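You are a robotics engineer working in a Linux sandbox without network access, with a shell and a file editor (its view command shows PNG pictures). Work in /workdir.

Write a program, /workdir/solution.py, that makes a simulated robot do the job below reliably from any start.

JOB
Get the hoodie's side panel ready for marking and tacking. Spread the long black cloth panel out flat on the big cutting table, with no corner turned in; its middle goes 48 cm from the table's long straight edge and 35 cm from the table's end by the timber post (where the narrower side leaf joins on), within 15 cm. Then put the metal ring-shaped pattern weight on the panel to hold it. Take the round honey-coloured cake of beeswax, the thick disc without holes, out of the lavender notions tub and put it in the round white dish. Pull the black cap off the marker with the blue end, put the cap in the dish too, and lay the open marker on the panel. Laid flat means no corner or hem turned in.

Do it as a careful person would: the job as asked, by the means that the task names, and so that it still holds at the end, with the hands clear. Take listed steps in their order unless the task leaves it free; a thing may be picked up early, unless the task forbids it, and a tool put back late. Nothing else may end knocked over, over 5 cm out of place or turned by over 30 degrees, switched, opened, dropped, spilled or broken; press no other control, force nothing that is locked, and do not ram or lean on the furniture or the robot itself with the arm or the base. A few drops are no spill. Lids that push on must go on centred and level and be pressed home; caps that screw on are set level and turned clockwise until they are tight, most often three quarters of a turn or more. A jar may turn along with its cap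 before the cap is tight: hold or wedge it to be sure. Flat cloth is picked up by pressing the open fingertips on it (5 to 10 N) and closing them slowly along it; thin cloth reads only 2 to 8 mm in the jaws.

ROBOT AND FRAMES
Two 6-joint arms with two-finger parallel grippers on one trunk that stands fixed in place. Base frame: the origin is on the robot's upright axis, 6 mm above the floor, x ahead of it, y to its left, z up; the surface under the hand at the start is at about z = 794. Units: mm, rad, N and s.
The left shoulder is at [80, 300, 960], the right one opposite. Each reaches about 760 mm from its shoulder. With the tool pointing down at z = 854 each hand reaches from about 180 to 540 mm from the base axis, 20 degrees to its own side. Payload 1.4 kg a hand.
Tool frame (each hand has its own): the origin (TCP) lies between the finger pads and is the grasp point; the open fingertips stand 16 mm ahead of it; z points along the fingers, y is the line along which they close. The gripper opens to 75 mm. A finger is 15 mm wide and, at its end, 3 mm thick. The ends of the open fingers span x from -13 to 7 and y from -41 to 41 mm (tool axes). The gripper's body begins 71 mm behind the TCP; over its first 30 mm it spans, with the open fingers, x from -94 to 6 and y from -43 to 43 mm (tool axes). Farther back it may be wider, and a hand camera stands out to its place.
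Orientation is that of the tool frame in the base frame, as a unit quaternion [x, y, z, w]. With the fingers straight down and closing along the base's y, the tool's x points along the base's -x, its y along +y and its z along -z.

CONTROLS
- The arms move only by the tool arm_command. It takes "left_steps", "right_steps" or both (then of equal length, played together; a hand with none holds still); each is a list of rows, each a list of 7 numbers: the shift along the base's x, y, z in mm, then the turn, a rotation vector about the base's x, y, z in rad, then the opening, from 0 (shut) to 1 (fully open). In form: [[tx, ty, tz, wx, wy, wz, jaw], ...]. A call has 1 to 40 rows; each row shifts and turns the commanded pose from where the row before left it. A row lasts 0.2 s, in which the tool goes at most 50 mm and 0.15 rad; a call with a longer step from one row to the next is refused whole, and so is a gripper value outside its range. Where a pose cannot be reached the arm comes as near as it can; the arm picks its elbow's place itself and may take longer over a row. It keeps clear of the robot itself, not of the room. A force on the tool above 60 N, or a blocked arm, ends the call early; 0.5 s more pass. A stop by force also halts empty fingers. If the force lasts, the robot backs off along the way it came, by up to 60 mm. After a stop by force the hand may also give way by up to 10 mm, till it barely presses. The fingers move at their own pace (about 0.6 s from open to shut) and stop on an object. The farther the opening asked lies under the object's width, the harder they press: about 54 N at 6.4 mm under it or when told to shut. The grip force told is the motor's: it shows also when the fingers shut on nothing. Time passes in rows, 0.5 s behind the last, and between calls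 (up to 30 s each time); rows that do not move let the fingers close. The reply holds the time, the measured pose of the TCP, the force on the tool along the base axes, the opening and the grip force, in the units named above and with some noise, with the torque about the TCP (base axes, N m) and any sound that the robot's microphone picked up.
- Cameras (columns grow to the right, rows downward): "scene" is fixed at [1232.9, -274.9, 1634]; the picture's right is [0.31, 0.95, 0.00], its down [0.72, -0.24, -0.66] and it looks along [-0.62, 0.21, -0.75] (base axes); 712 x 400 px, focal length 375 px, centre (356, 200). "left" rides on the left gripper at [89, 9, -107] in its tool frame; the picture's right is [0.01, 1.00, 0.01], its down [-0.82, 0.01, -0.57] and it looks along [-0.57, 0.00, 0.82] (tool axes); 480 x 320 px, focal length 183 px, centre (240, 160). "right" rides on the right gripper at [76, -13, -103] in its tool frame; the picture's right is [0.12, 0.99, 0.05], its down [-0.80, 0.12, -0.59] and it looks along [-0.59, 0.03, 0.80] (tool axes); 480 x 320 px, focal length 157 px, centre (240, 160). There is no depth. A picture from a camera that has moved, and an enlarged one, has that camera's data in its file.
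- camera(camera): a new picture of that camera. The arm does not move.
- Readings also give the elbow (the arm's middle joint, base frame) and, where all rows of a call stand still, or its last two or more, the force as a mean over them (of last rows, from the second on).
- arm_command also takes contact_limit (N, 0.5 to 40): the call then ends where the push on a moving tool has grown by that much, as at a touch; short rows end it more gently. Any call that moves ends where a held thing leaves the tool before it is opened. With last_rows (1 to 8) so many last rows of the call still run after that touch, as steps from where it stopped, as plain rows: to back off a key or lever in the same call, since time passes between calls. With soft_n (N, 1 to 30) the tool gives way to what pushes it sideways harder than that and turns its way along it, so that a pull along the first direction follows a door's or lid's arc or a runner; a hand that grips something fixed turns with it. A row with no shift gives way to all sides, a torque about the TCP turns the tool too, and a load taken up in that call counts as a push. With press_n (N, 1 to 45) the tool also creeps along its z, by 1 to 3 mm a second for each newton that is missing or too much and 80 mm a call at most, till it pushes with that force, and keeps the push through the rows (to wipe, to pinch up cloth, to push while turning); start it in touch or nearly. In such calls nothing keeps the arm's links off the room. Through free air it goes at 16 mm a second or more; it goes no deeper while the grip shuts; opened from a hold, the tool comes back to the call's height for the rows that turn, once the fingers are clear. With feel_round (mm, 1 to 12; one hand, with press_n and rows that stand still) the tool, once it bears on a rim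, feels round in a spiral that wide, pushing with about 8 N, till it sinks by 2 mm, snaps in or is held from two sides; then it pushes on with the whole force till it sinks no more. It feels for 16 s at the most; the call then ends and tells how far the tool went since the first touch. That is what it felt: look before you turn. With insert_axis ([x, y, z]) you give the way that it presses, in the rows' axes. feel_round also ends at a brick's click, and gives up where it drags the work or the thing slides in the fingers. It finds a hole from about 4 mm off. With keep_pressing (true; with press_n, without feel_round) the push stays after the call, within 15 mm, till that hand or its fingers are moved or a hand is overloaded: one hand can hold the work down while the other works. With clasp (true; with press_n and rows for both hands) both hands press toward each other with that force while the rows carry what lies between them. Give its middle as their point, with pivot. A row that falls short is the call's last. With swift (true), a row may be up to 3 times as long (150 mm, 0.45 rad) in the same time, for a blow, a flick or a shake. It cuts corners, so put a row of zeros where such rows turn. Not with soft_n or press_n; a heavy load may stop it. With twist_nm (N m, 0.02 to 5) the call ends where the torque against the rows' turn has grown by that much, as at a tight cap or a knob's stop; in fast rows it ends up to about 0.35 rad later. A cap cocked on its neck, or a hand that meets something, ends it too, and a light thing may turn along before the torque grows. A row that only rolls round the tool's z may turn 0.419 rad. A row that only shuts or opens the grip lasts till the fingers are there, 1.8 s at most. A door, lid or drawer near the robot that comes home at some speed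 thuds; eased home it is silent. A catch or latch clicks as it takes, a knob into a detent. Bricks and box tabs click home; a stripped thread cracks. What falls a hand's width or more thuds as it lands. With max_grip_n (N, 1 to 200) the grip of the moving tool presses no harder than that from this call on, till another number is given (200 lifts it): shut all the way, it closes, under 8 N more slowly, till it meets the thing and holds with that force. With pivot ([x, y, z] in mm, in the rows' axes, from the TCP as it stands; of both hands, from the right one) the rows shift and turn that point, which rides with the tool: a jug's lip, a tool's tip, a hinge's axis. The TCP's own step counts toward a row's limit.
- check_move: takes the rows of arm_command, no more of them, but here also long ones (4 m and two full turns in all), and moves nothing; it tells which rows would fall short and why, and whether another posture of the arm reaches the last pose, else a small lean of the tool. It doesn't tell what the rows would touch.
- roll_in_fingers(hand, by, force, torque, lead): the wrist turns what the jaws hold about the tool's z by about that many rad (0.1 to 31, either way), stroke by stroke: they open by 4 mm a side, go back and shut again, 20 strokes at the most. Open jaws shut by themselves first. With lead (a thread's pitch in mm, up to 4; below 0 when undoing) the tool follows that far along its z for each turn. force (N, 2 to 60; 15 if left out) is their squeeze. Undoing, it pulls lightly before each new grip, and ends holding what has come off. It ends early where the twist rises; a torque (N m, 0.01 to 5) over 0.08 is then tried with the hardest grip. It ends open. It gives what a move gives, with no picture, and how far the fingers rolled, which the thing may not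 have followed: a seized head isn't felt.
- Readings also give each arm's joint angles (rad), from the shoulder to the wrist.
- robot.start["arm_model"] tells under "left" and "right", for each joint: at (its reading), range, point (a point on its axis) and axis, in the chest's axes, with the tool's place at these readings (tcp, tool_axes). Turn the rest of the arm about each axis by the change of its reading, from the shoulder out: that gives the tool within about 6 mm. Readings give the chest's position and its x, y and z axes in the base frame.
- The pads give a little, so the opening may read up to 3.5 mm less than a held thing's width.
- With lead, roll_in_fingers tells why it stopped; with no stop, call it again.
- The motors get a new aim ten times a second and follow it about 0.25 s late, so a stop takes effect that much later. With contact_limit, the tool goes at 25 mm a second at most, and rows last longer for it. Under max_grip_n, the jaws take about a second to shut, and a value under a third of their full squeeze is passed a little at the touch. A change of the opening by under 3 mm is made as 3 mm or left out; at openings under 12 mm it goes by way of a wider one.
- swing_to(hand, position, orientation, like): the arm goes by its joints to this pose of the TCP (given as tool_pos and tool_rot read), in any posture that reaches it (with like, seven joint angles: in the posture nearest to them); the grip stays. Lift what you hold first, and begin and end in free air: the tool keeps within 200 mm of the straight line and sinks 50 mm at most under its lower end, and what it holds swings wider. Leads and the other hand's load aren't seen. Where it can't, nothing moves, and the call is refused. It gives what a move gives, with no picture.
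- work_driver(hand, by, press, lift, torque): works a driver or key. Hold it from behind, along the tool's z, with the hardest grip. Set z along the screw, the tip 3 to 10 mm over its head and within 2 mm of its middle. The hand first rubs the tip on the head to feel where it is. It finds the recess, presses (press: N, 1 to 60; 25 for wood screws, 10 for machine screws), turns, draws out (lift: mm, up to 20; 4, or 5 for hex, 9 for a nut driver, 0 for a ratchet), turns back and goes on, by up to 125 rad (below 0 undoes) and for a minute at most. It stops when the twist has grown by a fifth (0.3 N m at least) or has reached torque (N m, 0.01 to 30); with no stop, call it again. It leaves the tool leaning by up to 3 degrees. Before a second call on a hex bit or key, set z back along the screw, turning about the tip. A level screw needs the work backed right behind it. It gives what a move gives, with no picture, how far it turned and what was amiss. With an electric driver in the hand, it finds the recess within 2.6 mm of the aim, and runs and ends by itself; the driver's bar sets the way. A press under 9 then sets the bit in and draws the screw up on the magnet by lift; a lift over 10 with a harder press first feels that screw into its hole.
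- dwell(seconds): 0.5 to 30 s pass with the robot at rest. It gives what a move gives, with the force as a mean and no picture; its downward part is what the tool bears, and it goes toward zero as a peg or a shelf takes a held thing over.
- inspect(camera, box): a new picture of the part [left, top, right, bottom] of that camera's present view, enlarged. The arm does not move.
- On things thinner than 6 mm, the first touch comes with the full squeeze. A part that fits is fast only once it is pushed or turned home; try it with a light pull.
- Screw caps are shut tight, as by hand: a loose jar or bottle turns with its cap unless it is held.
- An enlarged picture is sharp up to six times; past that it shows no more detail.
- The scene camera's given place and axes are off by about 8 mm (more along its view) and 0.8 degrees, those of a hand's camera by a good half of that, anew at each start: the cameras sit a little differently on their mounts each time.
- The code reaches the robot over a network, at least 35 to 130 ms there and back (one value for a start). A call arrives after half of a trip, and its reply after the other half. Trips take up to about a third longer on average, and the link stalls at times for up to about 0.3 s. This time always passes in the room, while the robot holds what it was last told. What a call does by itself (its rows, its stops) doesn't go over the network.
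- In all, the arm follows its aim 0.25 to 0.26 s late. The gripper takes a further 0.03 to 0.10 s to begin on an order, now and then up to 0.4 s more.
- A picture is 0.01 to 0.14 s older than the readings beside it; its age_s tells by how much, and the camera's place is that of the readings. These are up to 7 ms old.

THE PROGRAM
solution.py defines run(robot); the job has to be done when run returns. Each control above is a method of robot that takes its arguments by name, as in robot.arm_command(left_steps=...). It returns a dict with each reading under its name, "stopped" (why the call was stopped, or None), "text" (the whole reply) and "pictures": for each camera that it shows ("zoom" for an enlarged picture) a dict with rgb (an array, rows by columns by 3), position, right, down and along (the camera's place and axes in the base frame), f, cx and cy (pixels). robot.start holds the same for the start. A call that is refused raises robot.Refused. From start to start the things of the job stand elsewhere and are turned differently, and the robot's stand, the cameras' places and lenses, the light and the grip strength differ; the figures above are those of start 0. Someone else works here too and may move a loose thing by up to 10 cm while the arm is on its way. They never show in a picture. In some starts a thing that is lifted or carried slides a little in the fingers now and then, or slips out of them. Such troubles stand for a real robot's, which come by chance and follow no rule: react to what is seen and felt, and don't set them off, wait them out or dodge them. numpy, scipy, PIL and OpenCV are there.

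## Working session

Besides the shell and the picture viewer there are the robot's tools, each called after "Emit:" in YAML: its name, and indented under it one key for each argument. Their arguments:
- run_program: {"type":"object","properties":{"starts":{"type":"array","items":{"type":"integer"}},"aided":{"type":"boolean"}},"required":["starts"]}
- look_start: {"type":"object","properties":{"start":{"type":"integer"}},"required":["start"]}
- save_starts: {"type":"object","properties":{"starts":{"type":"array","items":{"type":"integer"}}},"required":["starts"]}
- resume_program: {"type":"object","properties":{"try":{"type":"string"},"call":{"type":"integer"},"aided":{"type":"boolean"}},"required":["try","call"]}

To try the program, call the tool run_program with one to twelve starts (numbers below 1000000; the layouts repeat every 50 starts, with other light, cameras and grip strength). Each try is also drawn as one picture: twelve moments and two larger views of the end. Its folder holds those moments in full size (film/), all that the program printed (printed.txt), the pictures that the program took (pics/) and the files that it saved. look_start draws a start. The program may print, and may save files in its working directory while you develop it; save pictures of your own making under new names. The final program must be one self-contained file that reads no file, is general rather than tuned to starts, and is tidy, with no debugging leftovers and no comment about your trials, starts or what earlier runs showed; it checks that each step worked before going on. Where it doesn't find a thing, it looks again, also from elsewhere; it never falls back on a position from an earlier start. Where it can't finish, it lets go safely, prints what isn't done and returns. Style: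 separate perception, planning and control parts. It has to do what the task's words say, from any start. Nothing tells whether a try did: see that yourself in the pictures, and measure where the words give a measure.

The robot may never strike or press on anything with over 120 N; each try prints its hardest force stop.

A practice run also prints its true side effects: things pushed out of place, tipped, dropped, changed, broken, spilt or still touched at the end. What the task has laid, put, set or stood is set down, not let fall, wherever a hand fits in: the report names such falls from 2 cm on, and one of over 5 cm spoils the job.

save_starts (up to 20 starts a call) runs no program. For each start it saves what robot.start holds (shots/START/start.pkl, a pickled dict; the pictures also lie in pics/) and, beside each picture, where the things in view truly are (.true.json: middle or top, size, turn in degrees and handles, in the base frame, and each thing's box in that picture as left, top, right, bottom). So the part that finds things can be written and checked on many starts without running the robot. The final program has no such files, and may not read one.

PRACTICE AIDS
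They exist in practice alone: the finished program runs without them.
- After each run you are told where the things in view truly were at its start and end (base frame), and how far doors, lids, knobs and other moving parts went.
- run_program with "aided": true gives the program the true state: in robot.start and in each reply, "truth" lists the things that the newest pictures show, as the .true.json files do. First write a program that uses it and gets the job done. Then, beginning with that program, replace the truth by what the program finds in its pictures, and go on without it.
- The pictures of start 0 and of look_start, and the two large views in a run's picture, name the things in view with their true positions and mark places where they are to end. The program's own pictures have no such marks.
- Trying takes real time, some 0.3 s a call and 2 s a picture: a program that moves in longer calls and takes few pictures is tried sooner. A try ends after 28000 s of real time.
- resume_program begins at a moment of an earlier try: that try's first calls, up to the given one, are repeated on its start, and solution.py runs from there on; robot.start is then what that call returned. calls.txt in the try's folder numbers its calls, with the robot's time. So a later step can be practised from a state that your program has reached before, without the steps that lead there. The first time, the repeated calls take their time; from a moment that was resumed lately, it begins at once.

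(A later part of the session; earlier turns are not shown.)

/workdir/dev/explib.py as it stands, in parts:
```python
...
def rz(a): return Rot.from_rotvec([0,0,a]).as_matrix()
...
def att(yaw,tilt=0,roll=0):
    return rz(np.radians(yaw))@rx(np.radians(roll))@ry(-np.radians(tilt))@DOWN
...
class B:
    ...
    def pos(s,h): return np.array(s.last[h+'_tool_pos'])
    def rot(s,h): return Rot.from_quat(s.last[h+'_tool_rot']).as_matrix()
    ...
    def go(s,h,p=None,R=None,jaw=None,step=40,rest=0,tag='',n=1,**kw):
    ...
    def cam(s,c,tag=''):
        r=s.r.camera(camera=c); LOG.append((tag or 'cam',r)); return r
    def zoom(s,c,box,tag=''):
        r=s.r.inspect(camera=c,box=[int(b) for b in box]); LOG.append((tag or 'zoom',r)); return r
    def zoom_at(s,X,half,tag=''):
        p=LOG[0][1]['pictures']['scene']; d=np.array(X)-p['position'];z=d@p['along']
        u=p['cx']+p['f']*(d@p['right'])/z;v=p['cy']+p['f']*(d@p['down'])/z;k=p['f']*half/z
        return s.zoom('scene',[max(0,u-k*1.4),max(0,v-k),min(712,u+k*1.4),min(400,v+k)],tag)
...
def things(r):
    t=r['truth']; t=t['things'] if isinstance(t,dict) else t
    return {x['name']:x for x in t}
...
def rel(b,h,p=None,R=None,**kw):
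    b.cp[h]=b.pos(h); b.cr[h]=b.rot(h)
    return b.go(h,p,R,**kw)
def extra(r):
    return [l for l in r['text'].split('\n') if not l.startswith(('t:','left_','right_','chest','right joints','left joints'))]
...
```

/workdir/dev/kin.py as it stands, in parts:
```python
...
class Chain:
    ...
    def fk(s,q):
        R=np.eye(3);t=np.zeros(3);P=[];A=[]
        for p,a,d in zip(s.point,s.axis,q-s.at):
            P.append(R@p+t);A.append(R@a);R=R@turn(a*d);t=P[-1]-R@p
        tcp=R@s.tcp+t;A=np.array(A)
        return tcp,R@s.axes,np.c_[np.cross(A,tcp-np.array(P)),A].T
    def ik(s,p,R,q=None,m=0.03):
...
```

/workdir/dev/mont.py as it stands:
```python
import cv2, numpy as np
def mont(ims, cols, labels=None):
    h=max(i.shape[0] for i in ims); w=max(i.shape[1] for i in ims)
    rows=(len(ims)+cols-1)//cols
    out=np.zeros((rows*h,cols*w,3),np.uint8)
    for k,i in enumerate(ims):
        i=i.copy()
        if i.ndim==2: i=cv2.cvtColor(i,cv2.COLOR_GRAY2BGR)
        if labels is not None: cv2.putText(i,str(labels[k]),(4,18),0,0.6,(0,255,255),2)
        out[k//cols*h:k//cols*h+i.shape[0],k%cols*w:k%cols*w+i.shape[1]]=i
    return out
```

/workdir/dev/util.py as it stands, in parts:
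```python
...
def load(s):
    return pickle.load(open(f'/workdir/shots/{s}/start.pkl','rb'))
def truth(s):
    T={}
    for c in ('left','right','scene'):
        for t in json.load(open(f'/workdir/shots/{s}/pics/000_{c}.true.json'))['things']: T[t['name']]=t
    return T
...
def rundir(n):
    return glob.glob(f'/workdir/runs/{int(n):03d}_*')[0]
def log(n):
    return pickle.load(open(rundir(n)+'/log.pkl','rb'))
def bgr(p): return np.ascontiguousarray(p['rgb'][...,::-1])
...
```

Emit:
run_program:
  starts: [15,1,2]
  aided: true

```text
start 15: the program ran to its end; ended at 26 s after 22 calls; force stops 0; side effects: pattern weight lies mostly off the cloth; marker blue lies mostly off the cloth; picture: runs/005_start15/film.png
truly, at the start (base frame, mm): black side panel middle [504.0, -451.0, 797.0], its own corners [[333.0, -397.0, 797.0], [336.0, -509.0, 797.0], [673.0, -498.0, 797.0], [670.0, -386.0, 797.0]], 100% lying open; left end of the cutting table top [736.0, -196.0, 796.0], turned -87.0 degrees; pattern weight middle [386.0, -249.0, 800.0], turned 72.0 degrees; cake of beeswax middle [488.0, 48.0, 808.0], turned -81.0 degrees; sorting dish top [428.0, -116.0, 803.0], turned -88.0 degrees; fabric marker middle [341.0, -322.0, 803.0], turned -95.0 degrees; spool of thread middle [376.0, 244.0, 825.0], turned -74.0 degrees; thread cone middle [432.0, 229.0, 845.0], turned -74.0 degrees; spool of thread middle [375.0, 203.0, 825.0], turned -74.0 degrees; spool of thread middle [330.0, 181.0, 825.0], turned -74.0 degrees; spool of thread middle [427.0, 277.0, 825.0], turned -74.0 degrees; thread cone middle [366.0, 137.0, 845.0], turned -74.0 degrees; sorting dish middle [428.0, -116.0, 814.0], turned -88.0 degrees; marker cap middle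 [287.0, -316.0, 803.0], turned -95.0 degrees; reel of ribbon middle [487.0, 274.0, 807.0], turned -74.0 degrees; card of bias binding middle [430.0, 153.0, 805.0], turned -66.0 degrees
truly, at the end (base frame, mm): black side panel middle [585.0, -290.0, 797.0], its own corners [[428.0, -203.0, 797.0], [408.0, -312.0, 797.0], [740.0, -370.0, 797.0], [761.0, -260.0, 797.0]], 100% lying open; left end of the cutting table top [736.0, -196.0, 796.0], turned -87.0 degrees; pattern weight middle [386.0, -249.0, 800.0], turned 72.0 degrees; cake of beeswax middle [488.0, 48.0, 808.0], turned -81.0 degrees; sorting dish top [428.0, -116.0, 803.0], turned -88.0 degrees; fabric marker middle [341.0, -322.0, 803.0], turned -95.0 degrees; marker cap middle [287.0, -316.0, 803.0], turned -95.0 degrees; sorting dish middle [428.0, -116.0, 814.0], turned -88.0 degrees; spool of thread middle [376.0, 244.0, 825.0], turned -74.0 degrees; thread cone middle [432.0, 229.0, 845.0], turned -74.0 degrees; spool of thread middle [375.0, 203.0, 825.0], turned -74.0 degrees; spool of thread middle [330.0, 181.0, 825.0], turned -74.0 degrees; spool of thread middle [427.0, 277.0, 825.0], turned -74.0 degrees; thread cone middle [366.0, 137.0, 845.0], turned -74.0 degrees; big purple bead middle [449.0, 26.0, 808.0], turned -74.0 degrees; reel of ribbon middle [487.0, 274.0, 807.0], turned -74.0 degrees
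08] o 75.0 0.1 
 t=7.1 r cmd [ 504. -451.  846.] err [ 0.2  0.  -0.5] [ 0.12 -0.18  0.19] F [-1.1, 0.6, 1.8] T [-0.05, -0.01, -0.06] o 75.0 0.0 
 t=8.0 r cmd [ 504. -451.  846.] err [-0.9  1.5 -1.9] [0.31 0.27 0.36] F [-8.0, 3.2, 0.1] T [-0.05, -0.07, 0.05] o 75.0 0.1 
touch t=10.2 r cmd [ 504. -451.  786.] err [ 4.9 -1.4 40.8] [-0.41 -1.29 -0.1 ] F [2.0, 0.2, 0.4] T [0.0, 0.02, -0.01] o 75.0 0.0 stopped in row 8 (right hand): the force on the tool changed by as much as was asked; the commanded pose now lies on the row's line, as far along as the tool got
["stopped in row 8 (right hand): the force on the tool changed by as much as was asked; the commanded pose now lies on the row's line, as far along as the tool got"] 30.799999999999955
 t=11.4 r cmd [ 508.9 -452.4  826.8] err [0.1 0.  0. ] [-0.11 -0.   -0.03] F [2.5, 0.1, -0.1] T [0.02, 0.06, -0.05] o 75.0 0.0 
30.799999999999955
press t=13.2 r cmd [ 509.  -452.4  826.8] err [10.3 -1.9 -2.6] [-0.6  -1.43  0.21] F [-5.5, 2.4, 3.6] T [-0.04, 0.11, 0.02] o 74.9 0.1 
[] 28.200000000000045
   cloth [518.0, -457.0, 797.0] 1.0 799.0 [[345, -411, 797], [353, -523, 797], [689, -495, 797], [681, -383, 797]]
slide t=16.5 r cmd [ 617.69 -422.5   824.2 ] err [ 16.61 -11.6    4.1 ] [-1.99 -2.43 -0.44] F [-4.6, -0.1, 5.9] T [-0.19, 0.06, -0.02] o 75.0 0.1 
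[] 32.299999999999955
   cloth [619.0, -433.0, 799.0] 1.0 822.0 [[443, -408, 797], [464, -518, 797], [776, -463, 797], [776, -351, 797]]
slide t=19.7 r cmd [ 673.42 -339.47  828.3 ] err [17.08 -4.03  5.2 ] [-0.49 -3.8  -0.54] F [-2.7, -2.6, 8.5] T [-0.31, 0.06, 0.03] o 75.0 0.1 
[] 37.5
   cloth [669.0, -339.0, 797.0] 1.0 800.0 [[492, -306, 797], [509, -417, 797], [840, -367, 797], [827, -256, 797]]
slide t=21.7 r cmd [ 688.69 -248.55  833.5 ] err [  9.11 -52.85   0.8 ] [-1.02 -2.26 -0.33] F [0.7, -2.1, 7.7] T [-0.36, 0.17, 0.02] o 75.0 0.0 
['right hand out of reach, approached as far as the arm can: row 6 (row 6: the arm is stretched; short by 3.0 mm and 0.0 rad)'] 38.299999999999955
   cloth [677.0, -298.0, 797.0] 1.0 799.0 [[500, -266, 797], [517, -376, 797], [848, -326, 797], [834, -215, 797]]
 t=23.3 r cmd [ 697.8 -301.4  874.3] err [ -2.7   3.3 -39.3] [0.63 0.75 0.57] F [1.3, -1.3, 6.0] T [-0.39, 0.18, 0.01] o 75.0 0.0 
 t=25.7 r cmd [ 400. -250.  950.] err [-30.1  15.7 -50.5] [ 3.54  9.08 -0.96] F [7.5, -0.2, 0.9] T [0.02, -0.02, 0.1] o 75.0 0.1 
   cloth [585.0, -290.0, 797.0] 1.0 799.0 [[428, -203, 797], [408, -312, 797], [740, -370, 797], [761, -260, 797]]

start 1: the program ran to its end; ended at 26 s after 22 calls; force stops 0; side effects: pattern weight lies mostly off the cloth; marker blue lies mostly off the cloth; picture: runs/005_start1/film.png
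truly, at the start (base frame, mm): black side panel middle [446.0, -496.0, 795.0], its own corners [[284.0, -420.0, 795.0], [271.0, -531.0, 795.0], [606.0, -565.0, 795.0], [619.0, -454.0, 795.0]], 100% lying open; left end of the cutting table top [710.0, -275.0, 794.0], turned -94.0 degrees; pattern weight middle [270.0, -174.0, 798.0], turned -91.0 degrees; cake of beeswax middle [467.0, -7.0, 806.0], turned -75.0 degrees; sorting dish top [416.0, -164.0, 801.0], turned -101.0 degrees; fabric marker middle [292.0, -359.0, 801.0], turned -86.0 degrees; spool of thread middle [372.0, 177.0, 823.0], turned -96.0 degrees; sorting dish middle [416.0, -164.0, 812.0], turned -101.0 degrees; spool of thread middle [439.0, 217.0, 823.0], turned -96.0 degrees; spool of thread middle [422.0, 180.0, 823.0], turned -96.0 degrees; thread cone middle [388.0, 122.0, 843.0], turned -96.0 degrees; marker cap middle [237.0, -362.0, 801.0], turned -86.0 degrees; thread cone middle [485.0, 182.0, 843.0], turned -96.0 degrees; spool of thread middle [498.0, 228.0, 823.0], turned -96.0 degrees; spare button middle [329.0, 106.0, 799.0], turned -96.0 degrees; thimble middle [361.0, 76.0, 808.0], turned -96.0 degrees
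truly, at the end (base frame, mm): black side panel middle [621.0, -336.0, 795.0], its own corners [[498.0, -206.0, 795.0], [445.0, -304.0, 795.0], [745.0, -459.0, 795.0], [797.0, -360.0, 795.0]], 100% lying open; left end of the cutting table top [710.0, -275.0, 794.0], turned -94.0 degrees; pattern weight middle [270.0, -174.0, 798.0], turned -91.0 degrees; cake of beeswax middle [467.0, -7.0, 806.0], turned -75.0 degrees; sorting dish top [416.0, -164.0, 801.0], turned -101.0 degrees; fabric marker middle [292.0, -359.0, 801.0], turned -86.0 degrees; sorting dish middle [416.0, -164.0, 812.0], turned -101.0 degrees; spool of thread middle [372.0, 177.0, 823.0], turned -96.0 degrees; spool of thread middle [439.0, 217.0, 823.0], turned -96.0 degrees; chalk pencil middle [439.0, -32.0, 803.0], turned 86.0 degrees; spool of thread middle [422.0, 180.0, 823.0], turned -96.0 degrees; thread cone middle [388.0, 122.0, 843.0], turned -96.0 degrees; big purple bead middle [422.0, -12.0, 806.0], turned -96.0 degrees; thread cone middle [485.0, 182.0, 843.0], turned -96.0 degrees; spool of thread middle [498.0, 228.0, 823.0], turned -96.0 degrees; purple bead middle [435.0, 2.0, 803.0], turned -96.0 degrees
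 0.1 
 t=5.3 r cmd [ 396.12 -492.51  844.  ] err [-0.52  0.81 -2.  ] [0.07 0.15 0.02] F [-1.5, 2.0, 0.5] T [-0.1, 0.0, -0.03] o 75.0 0.1 
 t=6.2 r cmd [ 396.12 -492.51  844.  ] err [-1.92  1.51 -2.2 ] [ 0.22  0.62 -0.06] F [-2.6, 1.9, -0.2] T [-0.06, 0.01, -0.02] o 75.0 0.1 
 t=7.2 r cmd [ 396.12 -492.51  844.  ] err [-1.12  0.51 -1.7 ] [ 0.34  0.14 -0.15] F [-0.8, 0.9, 0.2] T [-0.02, 0.04, -0.05] o 75.0 0.0 
touch t=9.3 r cmd [ 396.12 -492.51  784.  ] err [ 4.08 -2.49 37.1 ] [-0.17 -0.83  0.08] F [0.6, -0.3, 0.2] T [0.01, 0.02, -0.03] o 75.0 0.1 stopped in row 8 (right hand): the force on the tool changed by as much as was asked; the commanded pose now lies on the row's line, as far along as the tool got
["stopped in row 8 (right hand): the force on the tool changed by as much as was asked; the commanded pose now lies on the row's line, as far along as the tool got"] 27.100000000000023
 t=10.5 r cmd [ 400.2 -495.   821.1] err [0.1 0.1 0. ] [0. 0. 0.] F [1.2, -0.4, 1.0] T [0.0, 0.03, 0.0] o 75.0 0.0 
27.100000000000023
press t=12.2 r cmd [ 400.3 -494.9  821.1] err [ 5.1 -0.2 -2.1] [-0.04 -0.45  0.11] F [-5.2, 1.7, 7.1] T [0.13, 0.17, 0.03] o 75.0 0.0 
[] 25.0
   cloth [451.0, -497.0, 795.0] 1.0 797.0 [[289, -420, 795], [276, -531, 795], [611, -566, 795], [623, -455, 795]]
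slide t=15.7 r cmd [ 515.09 -481.91  819.  ] err [11.11 -3.19  1.1 ] [ 0.15 -2.05  0.27] F [-6.9, 2.0, 6.7] T [0.2, 0.0, 0.1] o 75.0 0.0 
[] 26.100000000000023
   cloth [568.0, -489.0, 799.0] 0.99 827.0 [[411, -411, 795], [397, -522, 795], [706, -561, 795], [735, -453, 795]]
slide t=18.7 r cmd [ 580.53 -406.29  820.1 ] err [14.77 -6.11  2.  ] [-0.88 -2.44 -0.29] F [-6.1, -0.1, 6.5] T [0.22, 0.0, 0.07] o 74.9 0.1 
[] 28.100000000000023
   cloth [608.0, -432.0, 802.0] 0.91 837.0 [[505, -298, 795], [445, -392, 795], [692, -553, 797], [752, -459, 795]]
slide t=21.7 r cmd [ 606.76 -317.9   822.1 ] err [17.24  0.1  -0.2 ] [ 0.6  -2.62 -0.47] F [-7.7, -1.9, 7.4] T [0.17, 0.02, 0.06] o 74.9 0.1 
[] 27.899999999999977
   cloth [640.0, -347.0, 795.0] 1.0 799.0 [[547, -197, 795], [475, -282, 795], [740, -489, 795], [809, -401, 795]]
 t=24.0 r cmd [ 624.  -317.8  861.9] err [-18.7   6.1 -38.2] [0.43 5.39 0.47] F [0.0, -0.7, 0.4] T [0.02, -0.01, -0.04] o 75.0 0.1 
 t=26.2 r cmd [ 400. -250.  950.] err [-7.5  0.6 -7.8] [0.18 2.66 0.59] F [5.9, 0.2, -0.3] T [-0.06, -0.02, 0.02] o 75.0 0.1 
   cloth [621.0, -336.0, 795.0] 1.0 798.0 [[498, -206, 795], [445, -304, 795], [745, -459, 795], [797, -360, 795]]

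start 2: the program ran to its end; ended at 26 s after 22 calls; force stops 0; side effects: pattern weight lies mostly off the cloth; marker blue lies mostly off the cloth; picture: runs/005_start2/film.png
truly, at the start (base frame, mm): black side panel middle [415.0, -396.0, 798.0], its own corners [[251.0, -325.0, 798.0], [242.0, -437.0, 798.0], [578.0, -460.0, 798.0], [587.0, -349.0, 798.0]], 100% lying open; left end of the cutting table top [672.0, -167.0, 797.0], turned -93.0 degrees; pattern weight middle [410.0, -245.0, 801.0], turned -11.0 degrees; cake of beeswax middle [431.0, 79.0, 809.0], turned 77.0 degrees; sorting dish top [374.0, -61.0, 804.0], turned -93.0 degrees; fabric marker middle [259.0, -258.0, 805.0], turned -92.0 degrees; spool of thread middle [391.0, 301.0, 826.0], turned -93.0 degrees; thread cone middle [440.0, 268.0, 846.0], turned -93.0 degrees; spool of thread middle [376.0, 263.0, 826.0], turned -93.0 degrees; spool of thread middle [450.0, 315.0, 826.0], turned -93.0 degrees; spool of thread middle [327.0, 258.0, 826.0], turned -93.0 degrees; thread cone middle [346.0, 204.0, 846.0], turned -93.0 degrees; card of bias binding middle [411.0, 197.0, 806.0], turned -85.0 degrees; reel of ribbon middle [506.0, 292.0, 808.0], turned -93.0 degrees; notions tub middle [450.0, 186.0, 823.0], turned -93.0 degrees; card of bias binding middle [502.0, 211.0, 806.0], turned -9.0 degrees
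truly, at the end (base frame, mm): black side panel middle [574.0, -263.0, 801.0], its own corners [[457.0, -142.0, 798.0], [441.0, -251.0, 798.0], [660.0, -403.0, 798.0], [734.0, -319.0, 798.0]], 94% lying open; left end of the cutting table top [672.0, -167.0, 797.0], turned -93.0 degrees; pattern weight middle [410.0, -245.0, 801.0], turned -11.0 degrees; cake of beeswax middle [431.0, 79.0, 809.0], turned 77.0 degrees; sorting dish top [374.0, -61.0, 804.0], turned -93.0 degrees; fabric marker middle [259.0, -258.0, 805.0], turned -92.0 degrees; spool of thread middle [391.0, 301.0, 826.0], turned -93.0 degrees; thread cone middle [440.0, 268.0, 846.0], turned -93.0 degrees; spool of thread middle [376.0, 263.0, 826.0], turned -93.0 degrees; spool of thread middle [450.0, 315.0, 826.0], turned -93.0 degrees; spool of thread middle [327.0, 258.0, 826.0], turned -93.0 degrees; thread cone middle [346.0, 204.0, 846.0], turned -93.0 degrees; card of bias binding middle [411.0, 197.0, 806.0], turned -85.0 degrees; reel of ribbon middle [506.0, 292.0, 808.0], turned -93.0 degrees; notions tub middle [450.0, 186.0, 823.0], turned -93.0 degrees; card of bias binding middle [502.0, 211.0, 806.0], turned -9.0 degrees
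14 -390.77  847.  ] err [-0.24  0.17 -0.4 ] [-0.27  0.05  0.  ] F [0.8, -0.2, 1.4] T [-0.03, 0.08, 0.01] o 74.9 0.1 
 t=6.4 r cmd [ 315.14 -390.77  847.  ] err [-0.24  0.17 -0.4 ] [-0.27  0.05  0.  ] F [0.2, 0.1, 1.1] T [-0.01, 0.06, -0.03] o 74.9 0.0 
 t=7.4 r cmd [ 315.14 -390.77  847.  ] err [-1.04  1.17 -1.6 ] [ 0.45  0.14 -0.07] F [-0.2, 1.3, 0.2] T [-0.04, 0.03, -0.08] o 74.9 0.0 
touch t=9.7 r cmd [ 315.14 -390.77  787.  ] err [ 3.26 -1.13 28.3 ] [-0.24 -0.69 -0.05] F [1.6, 0.6, 0.0] T [0.01, 0.06, -0.03] o 74.9 0.1 stopped in row 9 (right hand): the force on the tool changed by as much as was asked; the commanded pose now lies on the row's line, as far along as the tool got
["stopped in row 9 (right hand): the force on the tool changed by as much as was asked; the commanded pose now lies on the row's line, as far along as the tool got"] 18.299999999999955
 t=10.8 r cmd [ 318.4 -391.9  815.3] err [0.1 0.1 0.1] [ 0.22 -0.01  0.05] F [1.4, -0.8, -0.1] T [0.03, 0.02, 0.0] o 74.9 0.1 
18.399999999999977
press t=12.6 r cmd [ 318.5 -391.8  815.4] err [ 7.5 -1.  -1.1] [-0.31 -1.41  0.17] F [-4.2, 2.0, 7.2] T [0.03, 0.05, 0.01] o 74.9 0.0 
[] 17.299999999999955
   cloth [425.0, -397.0, 798.0] 1.0 800.0 [[261, -327, 798], [252, -438, 798], [588, -461, 798], [596, -349, 798]]
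slide t=16.1 r cmd [ 430.8  -374.66  814.3 ] err [ 2.4  -1.04 -0.3 ] [ 0.24 -0.13  0.11] F [-4.8, 0.1, 4.8] T [0.05, -0.03, 0.04] o 74.9 0.1 
[] 17.0
   cloth [524.0, -390.0, 799.0] 1.0 803.0 [[369, -310, 798], [359, -422, 798], [672, -469, 798], [696, -360, 798]]
slide t=19.3 r cmd [ 494.91 -297.91  814.  ] err [12.69 -1.69 -0.9 ] [-0.02 -1.97 -0.45] F [0.9, -1.7, 5.7] T [0.05, 0.03, 0.03] o 74.9 0.0 
[] 16.100000000000023
   cloth [565.0, -347.0, 802.0] 0.88 831.0 [[449, -235, 798], [436, -344, 798], [667, -468, 798], [704, -362, 798]]
slide t=22.3 r cmd [ 519.59 -209.08  813.1 ] err [17.81 -1.02 -1.  ] [ 0.12 -2.81 -0.66] F [-1.6, -2.0, 7.0] T [-0.09, 0.0, 0.02] o 74.9 0.0 
[] 15.100000000000023
   cloth [585.0, -275.0, 800.0] 0.91 830.0 [[485, -144, 798], [467, -253, 798], [638, -426, 798], [728, -359, 798]]
 t=24.6 r cmd [ 537.4 -210.1  852.1] err [-27.4   1.3 -36.6] [-0.22  6.97  0.59] F [0.6, -0.4, -2.3] T [-0.04, -0.05, 0.0] o 74.9 0.0 
 t=26.2 r cmd [ 400. -250.  950.] err [-0.3  3.4  0.3] [ 0.35  0.71 -0.08] F [-1.4, 0.5, -3.0] T [-0.04, -0.08, -0.03] o 74.9 0.0 
   cloth [574.0, -263.0, 801.0] 0.94 837.0 [[457, -142, 798], [441, -251, 798], [660, -403, 798], [734, -319, 798]]
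```

```bash
cd /workdir/dev; python3 -c "
from util import *
from kin import *
L=log(4);C={h:Chain(L[0][1]['arm_model'][h]) for h in ('left','right')}
for t,r in L:
    if 'cmd' in r and r['cmd'][0]=='right':
        h,p,R=r['cmd'];c=C[h];q0=np.array(r[h+'_joint angles'])[c.used]
        q=c.ik(np.array(r[h+'_tool_pos'])-r['chest position'],Rot.from_quat(r[h+'_tool_rot']).as_matrix(),q0,0)[0]
        J=c.fk(q)[2];qc=c.ik(p-r['chest position'],R,q,0)[0]
        tau=J.T@np.r_[np.array(r[h+'_mean force'])/1000,r[h+'_torque']]
        print((1000*(qc-q)).round(),tau)
ims=[]
for n in (5,):
  for d in sorted(glob.glob('../runs/005_*')):
    ims+=[cv2.resize(cv2.imread(f),(480,270),interpolation=cv2.INTER_AREA) for f in sorted(glob.glob(d+'/pics/*zoom.png'))[:4]]
cv2.imwrite('../view/a.png',mont(ims,4))
"

```

```text
[ 0. -1.  1. -0.  0.  0.] [-0.04 -0.02  0.01  0.05  0.03  0.  ]
[ 0. -1.  1. -0.  0.  0.] [ 0.04 -0.05 -0.1  -0.06  0.   -0.02]
[ 0. -1.  1. -0.  0.  0.] [-0.06  0.03 -0.03 -0.03  0.07 -0.03]
[  5.   8.  10. -14.  -3.   3.] [-0.18  0.4   1.36  0.9   0.11 -0.01]
[ -2.  18. -15.  -4.  -2.  -4.] [ 0.19  0.72  1.71  1.07 -0.12  0.08]
[  3.  21. -17.   8.   4.   7.] [ 0.02  0.5   1.61  1.2   0.05 -0.15]
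[-2.  5. -9.  3. -6. -6.] [-0.05  0.71  1.58  0.92  0.04  0.05]
[ 3.  3. -7.  2. -2.  7.] [ 0.04  0.65  1.43  0.84  0.01 -0.02]
[  3. -13.   6.  -6.  -0.  -7.] [-0.03 -0.48 -1.67 -1.17  0.09 -0.09]
[  3. -12.   5.  -5.   0.  -4.] [ 0.02 -0.36 -1.71 -1.28  0.09 -0.21]
[ -3. -13.   9. -10.  -2.   3.] [ 0.06 -0.38 -1.69 -1.26 -0.14  0.14]
[ -1. -11.  10. -10.  -3.   0.] [-0.11 -0.32 -1.39 -1.   -0.03  0.16]
[  4.  13. -10.  17.   4.  -8.] [-0.11  0.46  1.52  1.06  0.05 -0.05]
[  2. -28.  25. -18.   4.  -3.] [-0.1  -0.47 -1.81 -1.5   0.02  0.03]
[ 2.  5. -3. -3.  5. -1.] [ 0.12  0.34  0.85  0.71 -0.07  0.04]
[ -3. -17.  15.  -8. -10.  -8.] [-0.36 -0.41 -1.82 -1.37  0.02  0.03]
[ 3. 10. -9.  6.  4.  2.] [-0.53  0.59  1.87  1.29  0.   -0.08]
[ 6. -4.  2. -9. -4. -6.] [-0.07 -0.47 -1.84 -1.25  0.14 -0.01]
[ -1.  21. -16.   5.  -1.   9.] [ 0.15  0.6   1.94  1.36 -0.01 -0.06]
[ -7. -15.  -6.   4.  -9.  -9.] [ 0.09  0.35  0.5   0.02 -0.07  0.05]
```

View /workdir/view/a.png

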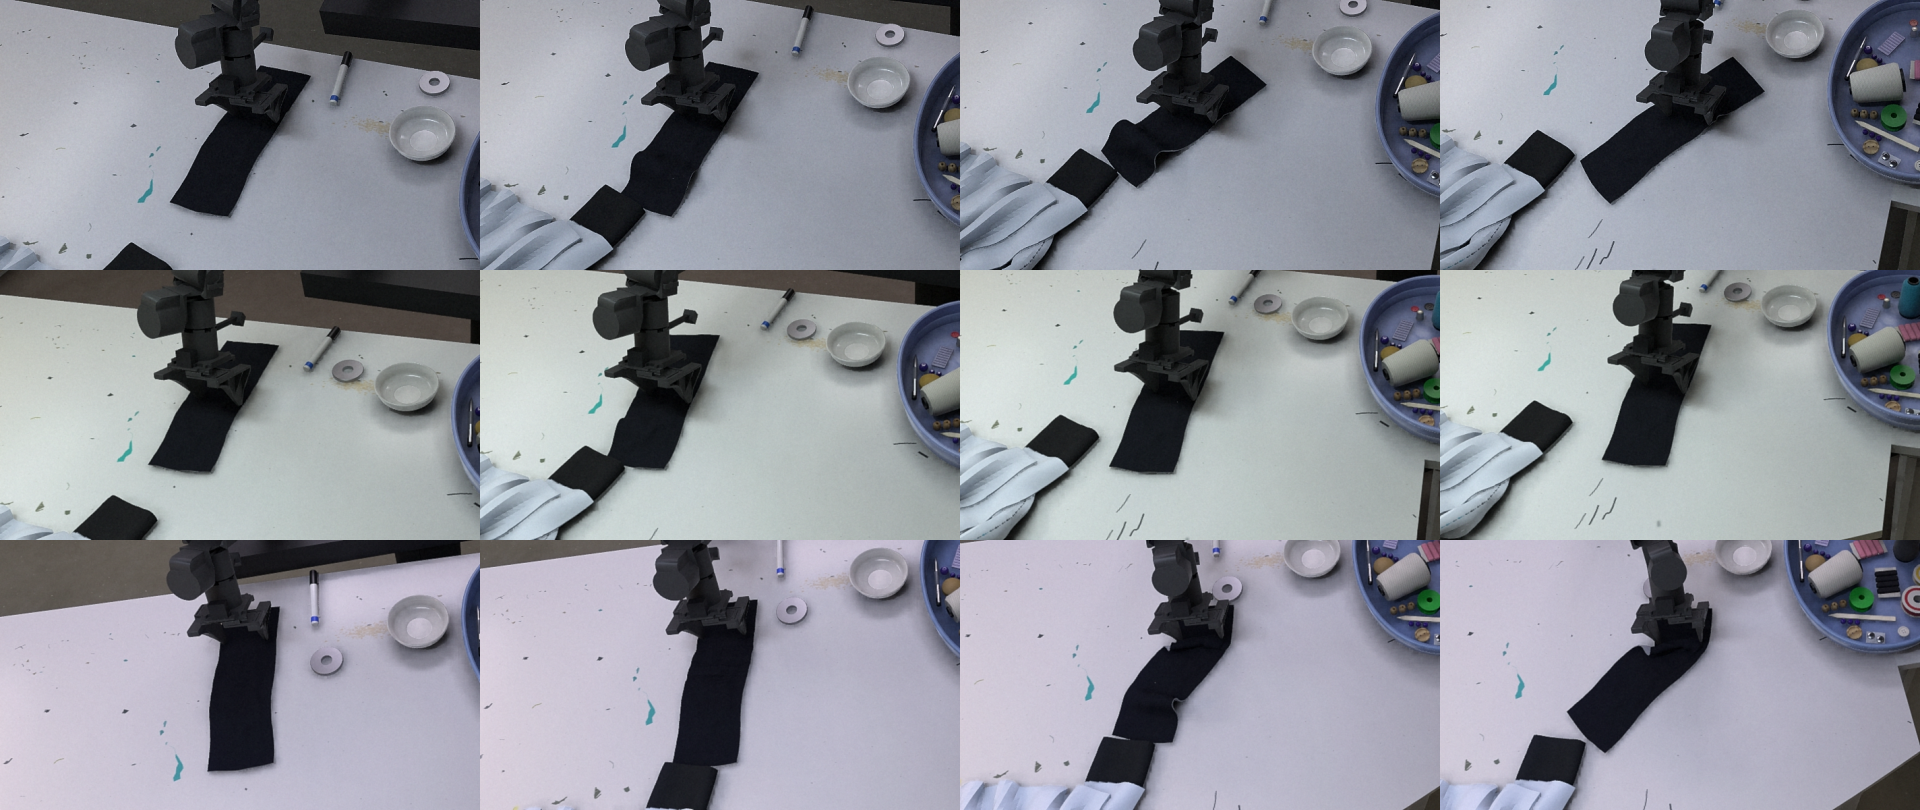

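```bash
cd /workdir; cat >> dev/explib.py <<'E'
import builtins
_out=open('trace.txt','w') if __name__!='explib' else None
def print(*a): builtins.print(*a,file=_out,flush=True)
E
cat > dev/e3.py <<'E'
def main(b):
    T=things(b.last); h='right'; S=b.r.start
    zt=T['left end of the cutting table']['top'][2]
    c=Chain(S['arm_model'][h]); ch=np.array(S['chest position'])
    b.go('left',b.pos('left')*[1,1,0]+[0,0,980]); b.go('left',[280,330,1000],att(0,0))
    b.go(h,b.pos(h)*[1,1,0]+[0,0,960])
    b.go(h,[480,-300,880],att(0,10),rest=1)
    q0=c.ik(b.cp[h]-ch,b.cr[h])[0]
    for d in list(range(4,41,4))+list(range(36,-41,-4))+list(range(-36,21,4)):
        p,R,J=c.fk(q0+np.array([1,1,1,1,1,1])*d/1000)
        b.go(h,p+ch,R,tag='ramp')
    b.zoom(h,[120,70,360,230],'fingers')
    G=T['left end of the cutting table']; g=np.array(G['top']); a=np.radians(G['yaw']+90)
    p=g+rz(a)@[-330,-400,50]
    b.go(h,p,att(-30,0),jaw=0.1)
    for z in list(range(40,-45,-5))+list(range(-35,50,10)):
        p=p.copy();p[2]=zt+z; b.go(h,p,rest=2,tag='press')
    b.go(h,[300,-350,980],att(0,0),jaw=1)
    h='left'
    w=g+rz(a)@[-262,250,0]
    b.go(h,w+[-30,10,160],att(-30,15),rest=1); r=b.cam(h)
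    w=np.array(things(r)['cake of beeswax']['centre'])
    b.go(h,w+[0,0,100],att(-10,10),rest=1); b.cam(h); b.zoom(h,[120,20,360,180],'wax')
E
cat dev/explib.py dev/kin.py dev/e3.py > solution.py
```

```text
(no output)
```

Emit:
run_program:
  starts: [4,13]
  aided: true

```text
start 4: the program ran to its end; ended at 81 s after 83 calls; force stops 0; side effects: pattern weight lies mostly off the cloth; marker blue lies mostly off the cloth; picture: runs/006_start4/film.png
truly, at the start (base frame, mm): black side panel middle [446.0, -488.0, 802.0], its own corners [[279.0, -421.0, 801.0], [273.0, -533.0, 801.0], [610.0, -548.0, 801.0], [616.0, -436.0, 801.0]], 100% lying open; left end of the cutting table top [696.0, -252.0, 800.0], turned -91.0 degrees; pattern weight middle [421.0, -332.0, 804.0], turned -173.0 degrees; cake of beeswax middle [415.0, 11.0, 812.0], turned -3.0 degrees; sorting dish top [414.0, -152.0, 807.0], turned -77.0 degrees; fabric marker middle [305.0, -359.0, 808.0], turned -97.0 degrees; thread cone middle [348.0, 147.0, 849.0], turned -101.0 degrees; thimble middle [317.0, 104.0, 814.0], turned -101.0 degrees; spare button middle [286.0, 103.0, 805.0], turned -71.0 degrees; spare button middle [288.0, 136.0, 806.0], turned -101.0 degrees; ribbed plastic tag middle [346.0, 57.0, 806.0], turned -126.0 degrees; big purple bead middle [370.0, 10.0, 812.0], turned -101.0 degrees; sorting dish middle [414.0, -152.0, 818.0], turned -77.0 degrees; spool of thread middle [337.0, 203.0, 829.0], turned -101.0 degrees; marker cap middle [251.0, -351.0, 808.0], turned -97.0 degrees; chalk pencil middle [384.0, -11.0, 809.0], turned 81.0 degrees
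truly, at the end (base frame, mm): black side panel middle [446.0, -488.0, 802.0], its own corners [[279.0, -421.0, 801.0], [273.0, -533.0, 801.0], [610.0, -548.0, 801.0], [616.0, -436.0, 801.0]], 100% lying open; left end of the cutting table top [696.0, -252.0, 800.0], turned -91.0 degrees; pattern weight middle [421.0, -332.0, 804.0], turned -173.0 degrees; cake of beeswax middle [415.0, 11.0, 812.0], turned -3.0 degrees; sorting dish top [414.0, -152.0, 807.0], turned -77.0 degrees; fabric marker middle [305.0, -359.0, 808.0], turned -97.0 degrees; thread cone middle [468.0, 30.0, 836.0], turned 35.0 degrees; purple bead middle [392.0, 35.0, 809.0], turned -101.0 degrees; purple bead middle [404.0, 43.0, 809.0], turned -101.0 degrees; purple bead middle [384.0, 23.0, 809.0], turned -101.0 degrees; purple bead middle [417.0, 43.0, 809.0], turned -101.0 degrees; big purple bead middle [370.0, 10.0, 812.0], turned -101.0 degrees; chalk pencil middle [384.0, -11.0, 809.0], turned 81.0 degrees; ribbed plastic tag middle [346.0, 57.0, 806.0], turned -126.0 degrees; notions tub middle [449.0, 114.0, 826.0], turned -101.0 degrees; card of bias binding middle [412.0, 131.0, 809.0], turned -93.0 degrees

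start 13: the program ran to its end; ended at 79 s after 83 calls; force stops 0; side effects: pattern weight lies mostly off the cloth; marker blue lies mostly off the cloth; picture: runs/006_start13/film.png
truly, at the start (base frame, mm): black side panel middle [447.0, -431.0, 795.0], its own corners [[280.0, -366.0, 795.0], [275.0, -478.0, 795.0], [612.0, -490.0, 795.0], [617.0, -378.0, 795.0]], 100% lying open; left end of the cutting table top [695.0, -193.0, 793.0], turned -91.0 degrees; pattern weight middle [280.0, -150.0, 797.0], turned 78.0 degrees; cake of beeswax middle [430.0, 62.0, 805.0], turned -72.0 degrees; sorting dish top [400.0, -96.0, 800.0], turned -102.0 degrees; fabric marker middle [301.0, -297.0, 801.0], turned -90.0 degrees; spool of thread middle [324.0, 240.0, 822.0], turned -93.0 degrees; thread cone middle [344.0, 186.0, 842.0], turned -93.0 degrees; spool of thread middle [388.0, 284.0, 822.0], turned -93.0 degrees; spool of thread middle [373.0, 246.0, 822.0], turned -93.0 degrees; thread cone middle [437.0, 252.0, 842.0], turned -93.0 degrees; spool of thread middle [447.0, 298.0, 822.0], turned -93.0 degrees; sorting dish middle [400.0, -96.0, 812.0], turned -102.0 degrees; marker cap middle [246.0, -296.0, 801.0], turned -90.0 degrees; spare button middle [286.0, 167.0, 799.0], turned -93.0 degrees; thimble middle [319.0, 139.0, 808.0], turned -93.0 degrees
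truly, at the end (base frame, mm): black side panel middle [447.0, -431.0, 795.0], its own corners [[280.0, -366.0, 795.0], [275.0, -478.0, 795.0], [612.0, -490.0, 795.0], [617.0, -378.0, 795.0]], 100% lying open; left end of the cutting table top [695.0, -193.0, 793.0], turned -91.0 degrees; pattern weight middle [280.0, -150.0, 797.0], turned 78.0 degrees; cake of beeswax middle [430.0, 62.0, 805.0], turned -72.0 degrees; sorting dish top [400.0, -96.0, 800.0], turned -102.0 degrees; fabric marker middle [301.0, -297.0, 801.0], turned -90.0 degrees; thread cone middle [479.0, 89.0, 829.0], turned 44.0 degrees; purple bead middle [404.0, 82.0, 803.0], turned -93.0 degrees; purple bead middle [397.0, 69.0, 803.0], turned -93.0 degrees; purple bead middle [414.0, 91.0, 803.0], turned -93.0 degrees; purple bead middle [427.0, 94.0, 803.0], turned -93.0 degrees; big purple bead middle [385.0, 54.0, 806.0], turned -93.0 degrees; chalk pencil middle [403.0, 35.0, 803.0], turned 90.0 degrees; ribbed plastic tag middle [354.0, 97.0, 799.0], turned -118.0 degrees; notions tub middle [448.0, 169.0, 819.0], turned -93.0 degrees; card of bias binding middle [409.0, 180.0, 803.0], turned -85.0 degrees
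```

```bash
cd /workdir/dev; python3 -c "
from util import *
from kin import *
ims=[]
for k,d in enumerate(sorted(glob.glob('../runs/006_*'))):
  L=pickle.load(open(d+'/log.pkl','rb'));c=Chain(L[0][1]['arm_model']['right'])
  for i,(t,r) in enumerate(L):
    if t in('ramp','press') and (i%2==0 if k==0 else i%4==0):
        h,p,R=r['cmd'];q0=np.array(r[h+'_joint angles'])[c.used]
        q=c.ik(np.array(r[h+'_tool_pos'])-r['chest position'],Rot.from_quat(r[h+'_tool_rot']).as_matrix(),q0,0)[0]
        qc=c.ik(p-r['chest position'],R,q,0)[0]
        print(t[0],(1000*(qc-q0)).round().astype(int),(np.array(r[h+'_tool_pos'])-p).round(1),r[h+'_wrist_force'],r[h+'_tool_pos'][2] if t=='press' else '')
    if t in('fingers','wax'): ims.append(bgr(r['pictures']['zoom']))
cv2.imwrite('../view/a.png',cv2.resize(mont(ims,2),None,fx=1.5,fy=1.5,interpolation=cv2.INTER_CUBIC))
"

```

```text
r [ -1  14 -11   2   1   5] [-1.6 -0.   2.8] [-5.2, -0.7, -0.7] 
r [ 4 12 -1  1  7  4] [ 0.5 -0.4  4.7] [3.1, 0.5, 1.9] 
r [1 7 2 0 7 3] [1.2 0.3 3.3] [4.8, 0.3, 0.2] 
r [ 2 10  4  1  4  6] [ 2.7 -0.4  4.7] [2.5, -0.8, 1.5] 
r [ 5 10  5  0  9  3] [ 2.4 -0.3  4.5] [-2.3, -0.9, 0.8] 
r [ 1  2 -4 -2  1 -5] [-1.1  0.1  0.3] [1.0, 0.7, 0.6] 
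r [-4 -5 -3 -5 -2 -2] [-2.4  1.6 -2.2] [4.7, 0.9, -0.6] 
r [ -5 -13  -5  -6  -5  -7] [-3.8  1.  -5.8] [-5.4, 0.5, -1.5] 
r [ -4 -17   1  -4  -2  -2] [-2.   1.2 -6.3] [2.2, 0.8, -1.3] 
r [ -2 -17   0  -5  -3  -5] [-2.2  0.2 -6.2] [2.8, 1.6, -0.7] 
r [ -3 -14  -1  -7  -3  -6] [-2.9  0.9 -5.7] [3.0, 0.7, -1.4] 
r [ -4 -17   0 -10  -5  -7] [-3.5  1.2 -6.7] [0.1, 1.0, -1.1] 
r [-3 -9 -3  1 -3 -3] [-1.7  0.6 -4.4] [6.9, 0.0, -0.2] 
r [ -2 -14 -11   0  -2   1] [-3.8  0.9 -8.4] [2.0, 0.1, -2.1] 
r [ -2 -16  -5  -3  -3  -5] [-3.   0.3 -8.3] [-0.6, 0.3, -2.0] 
r [ 1 -7 -4  7  3  3] [ 0.2 -0.3 -3.5] [7.1, -0.1, 0.7] 
r [4 1 4 1 4 9] [ 1.2 -1.7  1.7] [3.7, -0.5, 0.7] 
r [ 5  8 -4  6 10  8] [ 0.9 -1.1  2.4] [0.0, -0.2, 0.8] 
r [ 6 14 -3  7 11  9] [ 2.3 -1.   5.3] [-4.5, -0.4, 0.3] 
r [ 0  8  0 -3  4  7] [-0.5  0.3  3.1] [-4.9, -1.1, -0.3] 
r [ 3 11 -1  3  6  6] [ 1.3 -0.8  4.3] [-1.9, -0.7, -0.1] 
r [ 4 12 -6  3  9  4] [-0.2 -0.3  3.2] [-4.5, -0.1, 0.3] 
p [-2 19 -9  3 -5 -5] [ 0.6 -0.7  6. ] [-0.1, 0.0, 1.3] 839.0
p [ 0 15  2 -4 -5 -4] [ 0.7 -1.4  5.8] [-0.5, -0.8, 1.5] 828.8
p [ 0 14 -1 -5 -5 -4] [-0.1 -1.3  5.1] [0.0, 0.1, 1.3] 818.1
p [  0  20   6 -11  -5  -4] [ 1.1 -2.3  9.6] [1.0, -1.4, 3.4] 812.6
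p [  1  34  18 -39  -5  -2] [ 0.9 -2.6 18.9] [0.9, -1.6, 6.7] 811.9
p [  0  50  30 -65  -5  -2] [ 1.1 -2.6 28.4] [0.9, -0.4, 10.6] 811.4
p [  0  69  34 -87  -5  -2] [ 1.4 -2.7 37.5] [2.3, -3.6, 16.2] 810.5
p [   1   87   40 -112   -5   -3] [ 1.2 -2.6 46.8] [1.9, -2.4, 19.0] 809.8
p [   1  105   46 -136   -5   -2] [ 1.1 -3.  56.1] [-0.3, 0.7, 21.7] 809.1
p [  0  80  34 -95  -5  -2] [ 1.1 -2.7 42.2] [2.1, -1.1, 17.4] 810.2
p [  0  47  17 -46  -5  -2] [ 1.2 -2.2 23.3] [-1.8, 2.0, 9.0] 811.3
p [ 1 15 -7  4 -5 -4] [ 0.4 -1.9  5. ] [-2.4, 1.8, 1.1] 813.0
p [  0  -8 -19   9  -5  -4] [-4.4  2.3 -7.1] [0.5, -0.6, -1.6] 820.9
r [ 4 10  2  5  0  9] [ 2.5 -1.8  3.5] [-3.2, -0.7, 0.0] 
r [ 2 12  5  2  3  8] [ 3.5 -0.9  5.9] [2.4, -1.3, 1.8] 
r [-1 -2 -3 -3 -1 -1] [-2.2  0.2 -2. ] [-3.7, -0.7, -0.7] 
r [-3 -9 -5  5 -5 -5] [-1.7  0.4 -5.4] [5.9, 0.7, -0.5] 
r [ -3 -15  -4  -6  -5  -5] [-4.1  0.6 -7.3] [-2.2, 1.1, -1.4] 
r [ -6 -17   3  -9  -9  -7] [-2.9  1.2 -6.7] [-1.4, 0.4, -3.0] 
r [ -8 -15  -3  -3  -9  -8] [-2.8  1.8 -7.6] [1.0, 0.6, -1.3] 
r [-1 -8  2  6 -4 -1] [ 1.5 -0.8 -3.1] [8.8, 0.6, 0.1] 
r [ 1  4  6 -2  3  5] [ 0.9 -0.7  2.9] [-3.0, 0.1, 0.0] 
r [5 8 5 0 5 7] [ 2.  -1.7  4.3] [-2.3, -0.8, 1.4] 
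r [ 6 10  7  5  7  6] [ 3.9 -0.9  5. ] [3.8, -0.3, 1.4] 
p [ 0 17 -5  5  2 -6] [ 1.7 -0.7  6.3] [0.7, -1.2, 1.7] 846.3
p [ 0 17  0 -1  2 -4] [ 1.6 -1.   7. ] [-0.4, 0.6, 0.9] 827.0
p [  0  27  26 -34   2  -4] [ 2.8 -2.  18.3] [2.4, -2.9, 7.2] 818.3
p [ -2  65  33 -70  -2  -4] [ 2.4 -1.9 37.7] [3.9, -3.3, 13.3] 817.7
p [  -3   97   48 -114   -5   -2] [ 2.  -2.2 56.7] [-0.7, 0.2, 18.2] 816.7
p [ -3  48   7 -25  -5  -4] [ 2.5 -1.8 23.4] [-7.0, 7.4, 5.0] 818.4
p [-2  6 -6  7 -5 -4] [ 1.1 -0.4  1. ] [-5.2, 6.7, -0.6] 836.0
```

View /workdir/view/a.png

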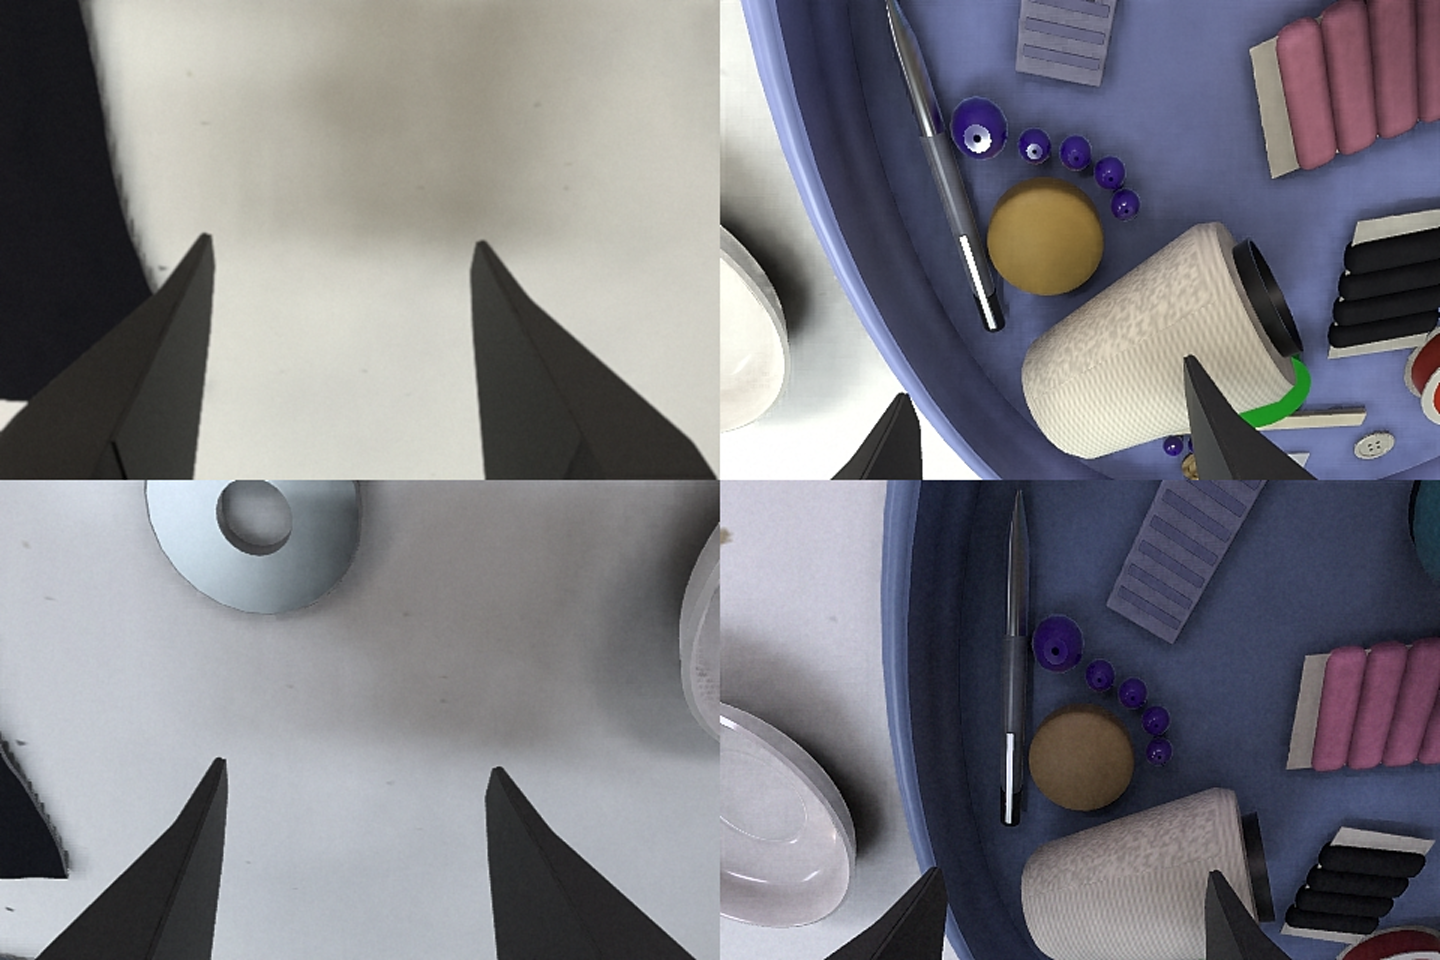

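```bash
cd /workdir
cat > dev/e4.py <<'E'
def main(b):
    h='right'; S=b.r.start; cam=S['pictures']['scene']['position']
    b.go(h,b.pos(h)*[1,1,0]+[0,0,960])
    p=np.array([520,-220,870.]); d=cam-p-[0,0,40]; az=np.degrees(np.arctan2(d[1],d[0])); el=np.degrees(np.arcsin(d[2]/np.linalg.norm(d)))
    def shots():
        R=b.rot(h); b.zoom_at(b.pos(h)+R@[0,0,-60],105,'geo'); b.zoom_at(b.pos(h)+R@[0,0,-10],65,'geo')
    b.go(h,p,att(az,el),rest=1); print(extra(b.last)); shots()
    b.go(h,jaw=0.2,rest=1); shots()
    p=np.array([520,-220,850.])
    b.go(h,p,att(az-90,0,el),jaw=0.0,rest=1); print(extra(b.last)); shots()
    b.go(h,[400,-200,900],att(0,0),jaw=0.2)
    c=np.array([520,-130,880.]); yaw=-45; u=rz(np.radians(yaw))@[-np.cos(.44),0,np.sin(.44)]
    b.go(h,c-85*u,att(yaw,-35),rest=1); print(extra(b.last))
    b.cp[h]=b.pos(h);b.cr[h]=b.rot(h)
    c=np.array([360,-180,900.]); yaw=-70; u=rz(np.radians(yaw))@[-np.cos(.44),0,np.sin(.44)]
    b.go(h,c-85*u,att(yaw,-35),rest=1); print(extra(b.last))
    b.go('left',[330,100,1000],att(-40,25),jaw=.5)
    b.go('left',c+100*u+[0,0,40],att(yaw,45)); print(extra(b.last))
    for k in (60,30,0):
        b.go('left',c+k*u,rest=1,step=15); print(extra(b.last))
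    b.zoom_at(c,200,'two'); b.cam('left','two'); b.cam('right','two')
    print(b.r.check_move(left_steps=[[*map(float,-5*u),0,0,0,.5]]*16)['text'])
E
cat dev/explib.py dev/kin.py dev/e4.py > solution.py
```

```text
(no output)
```

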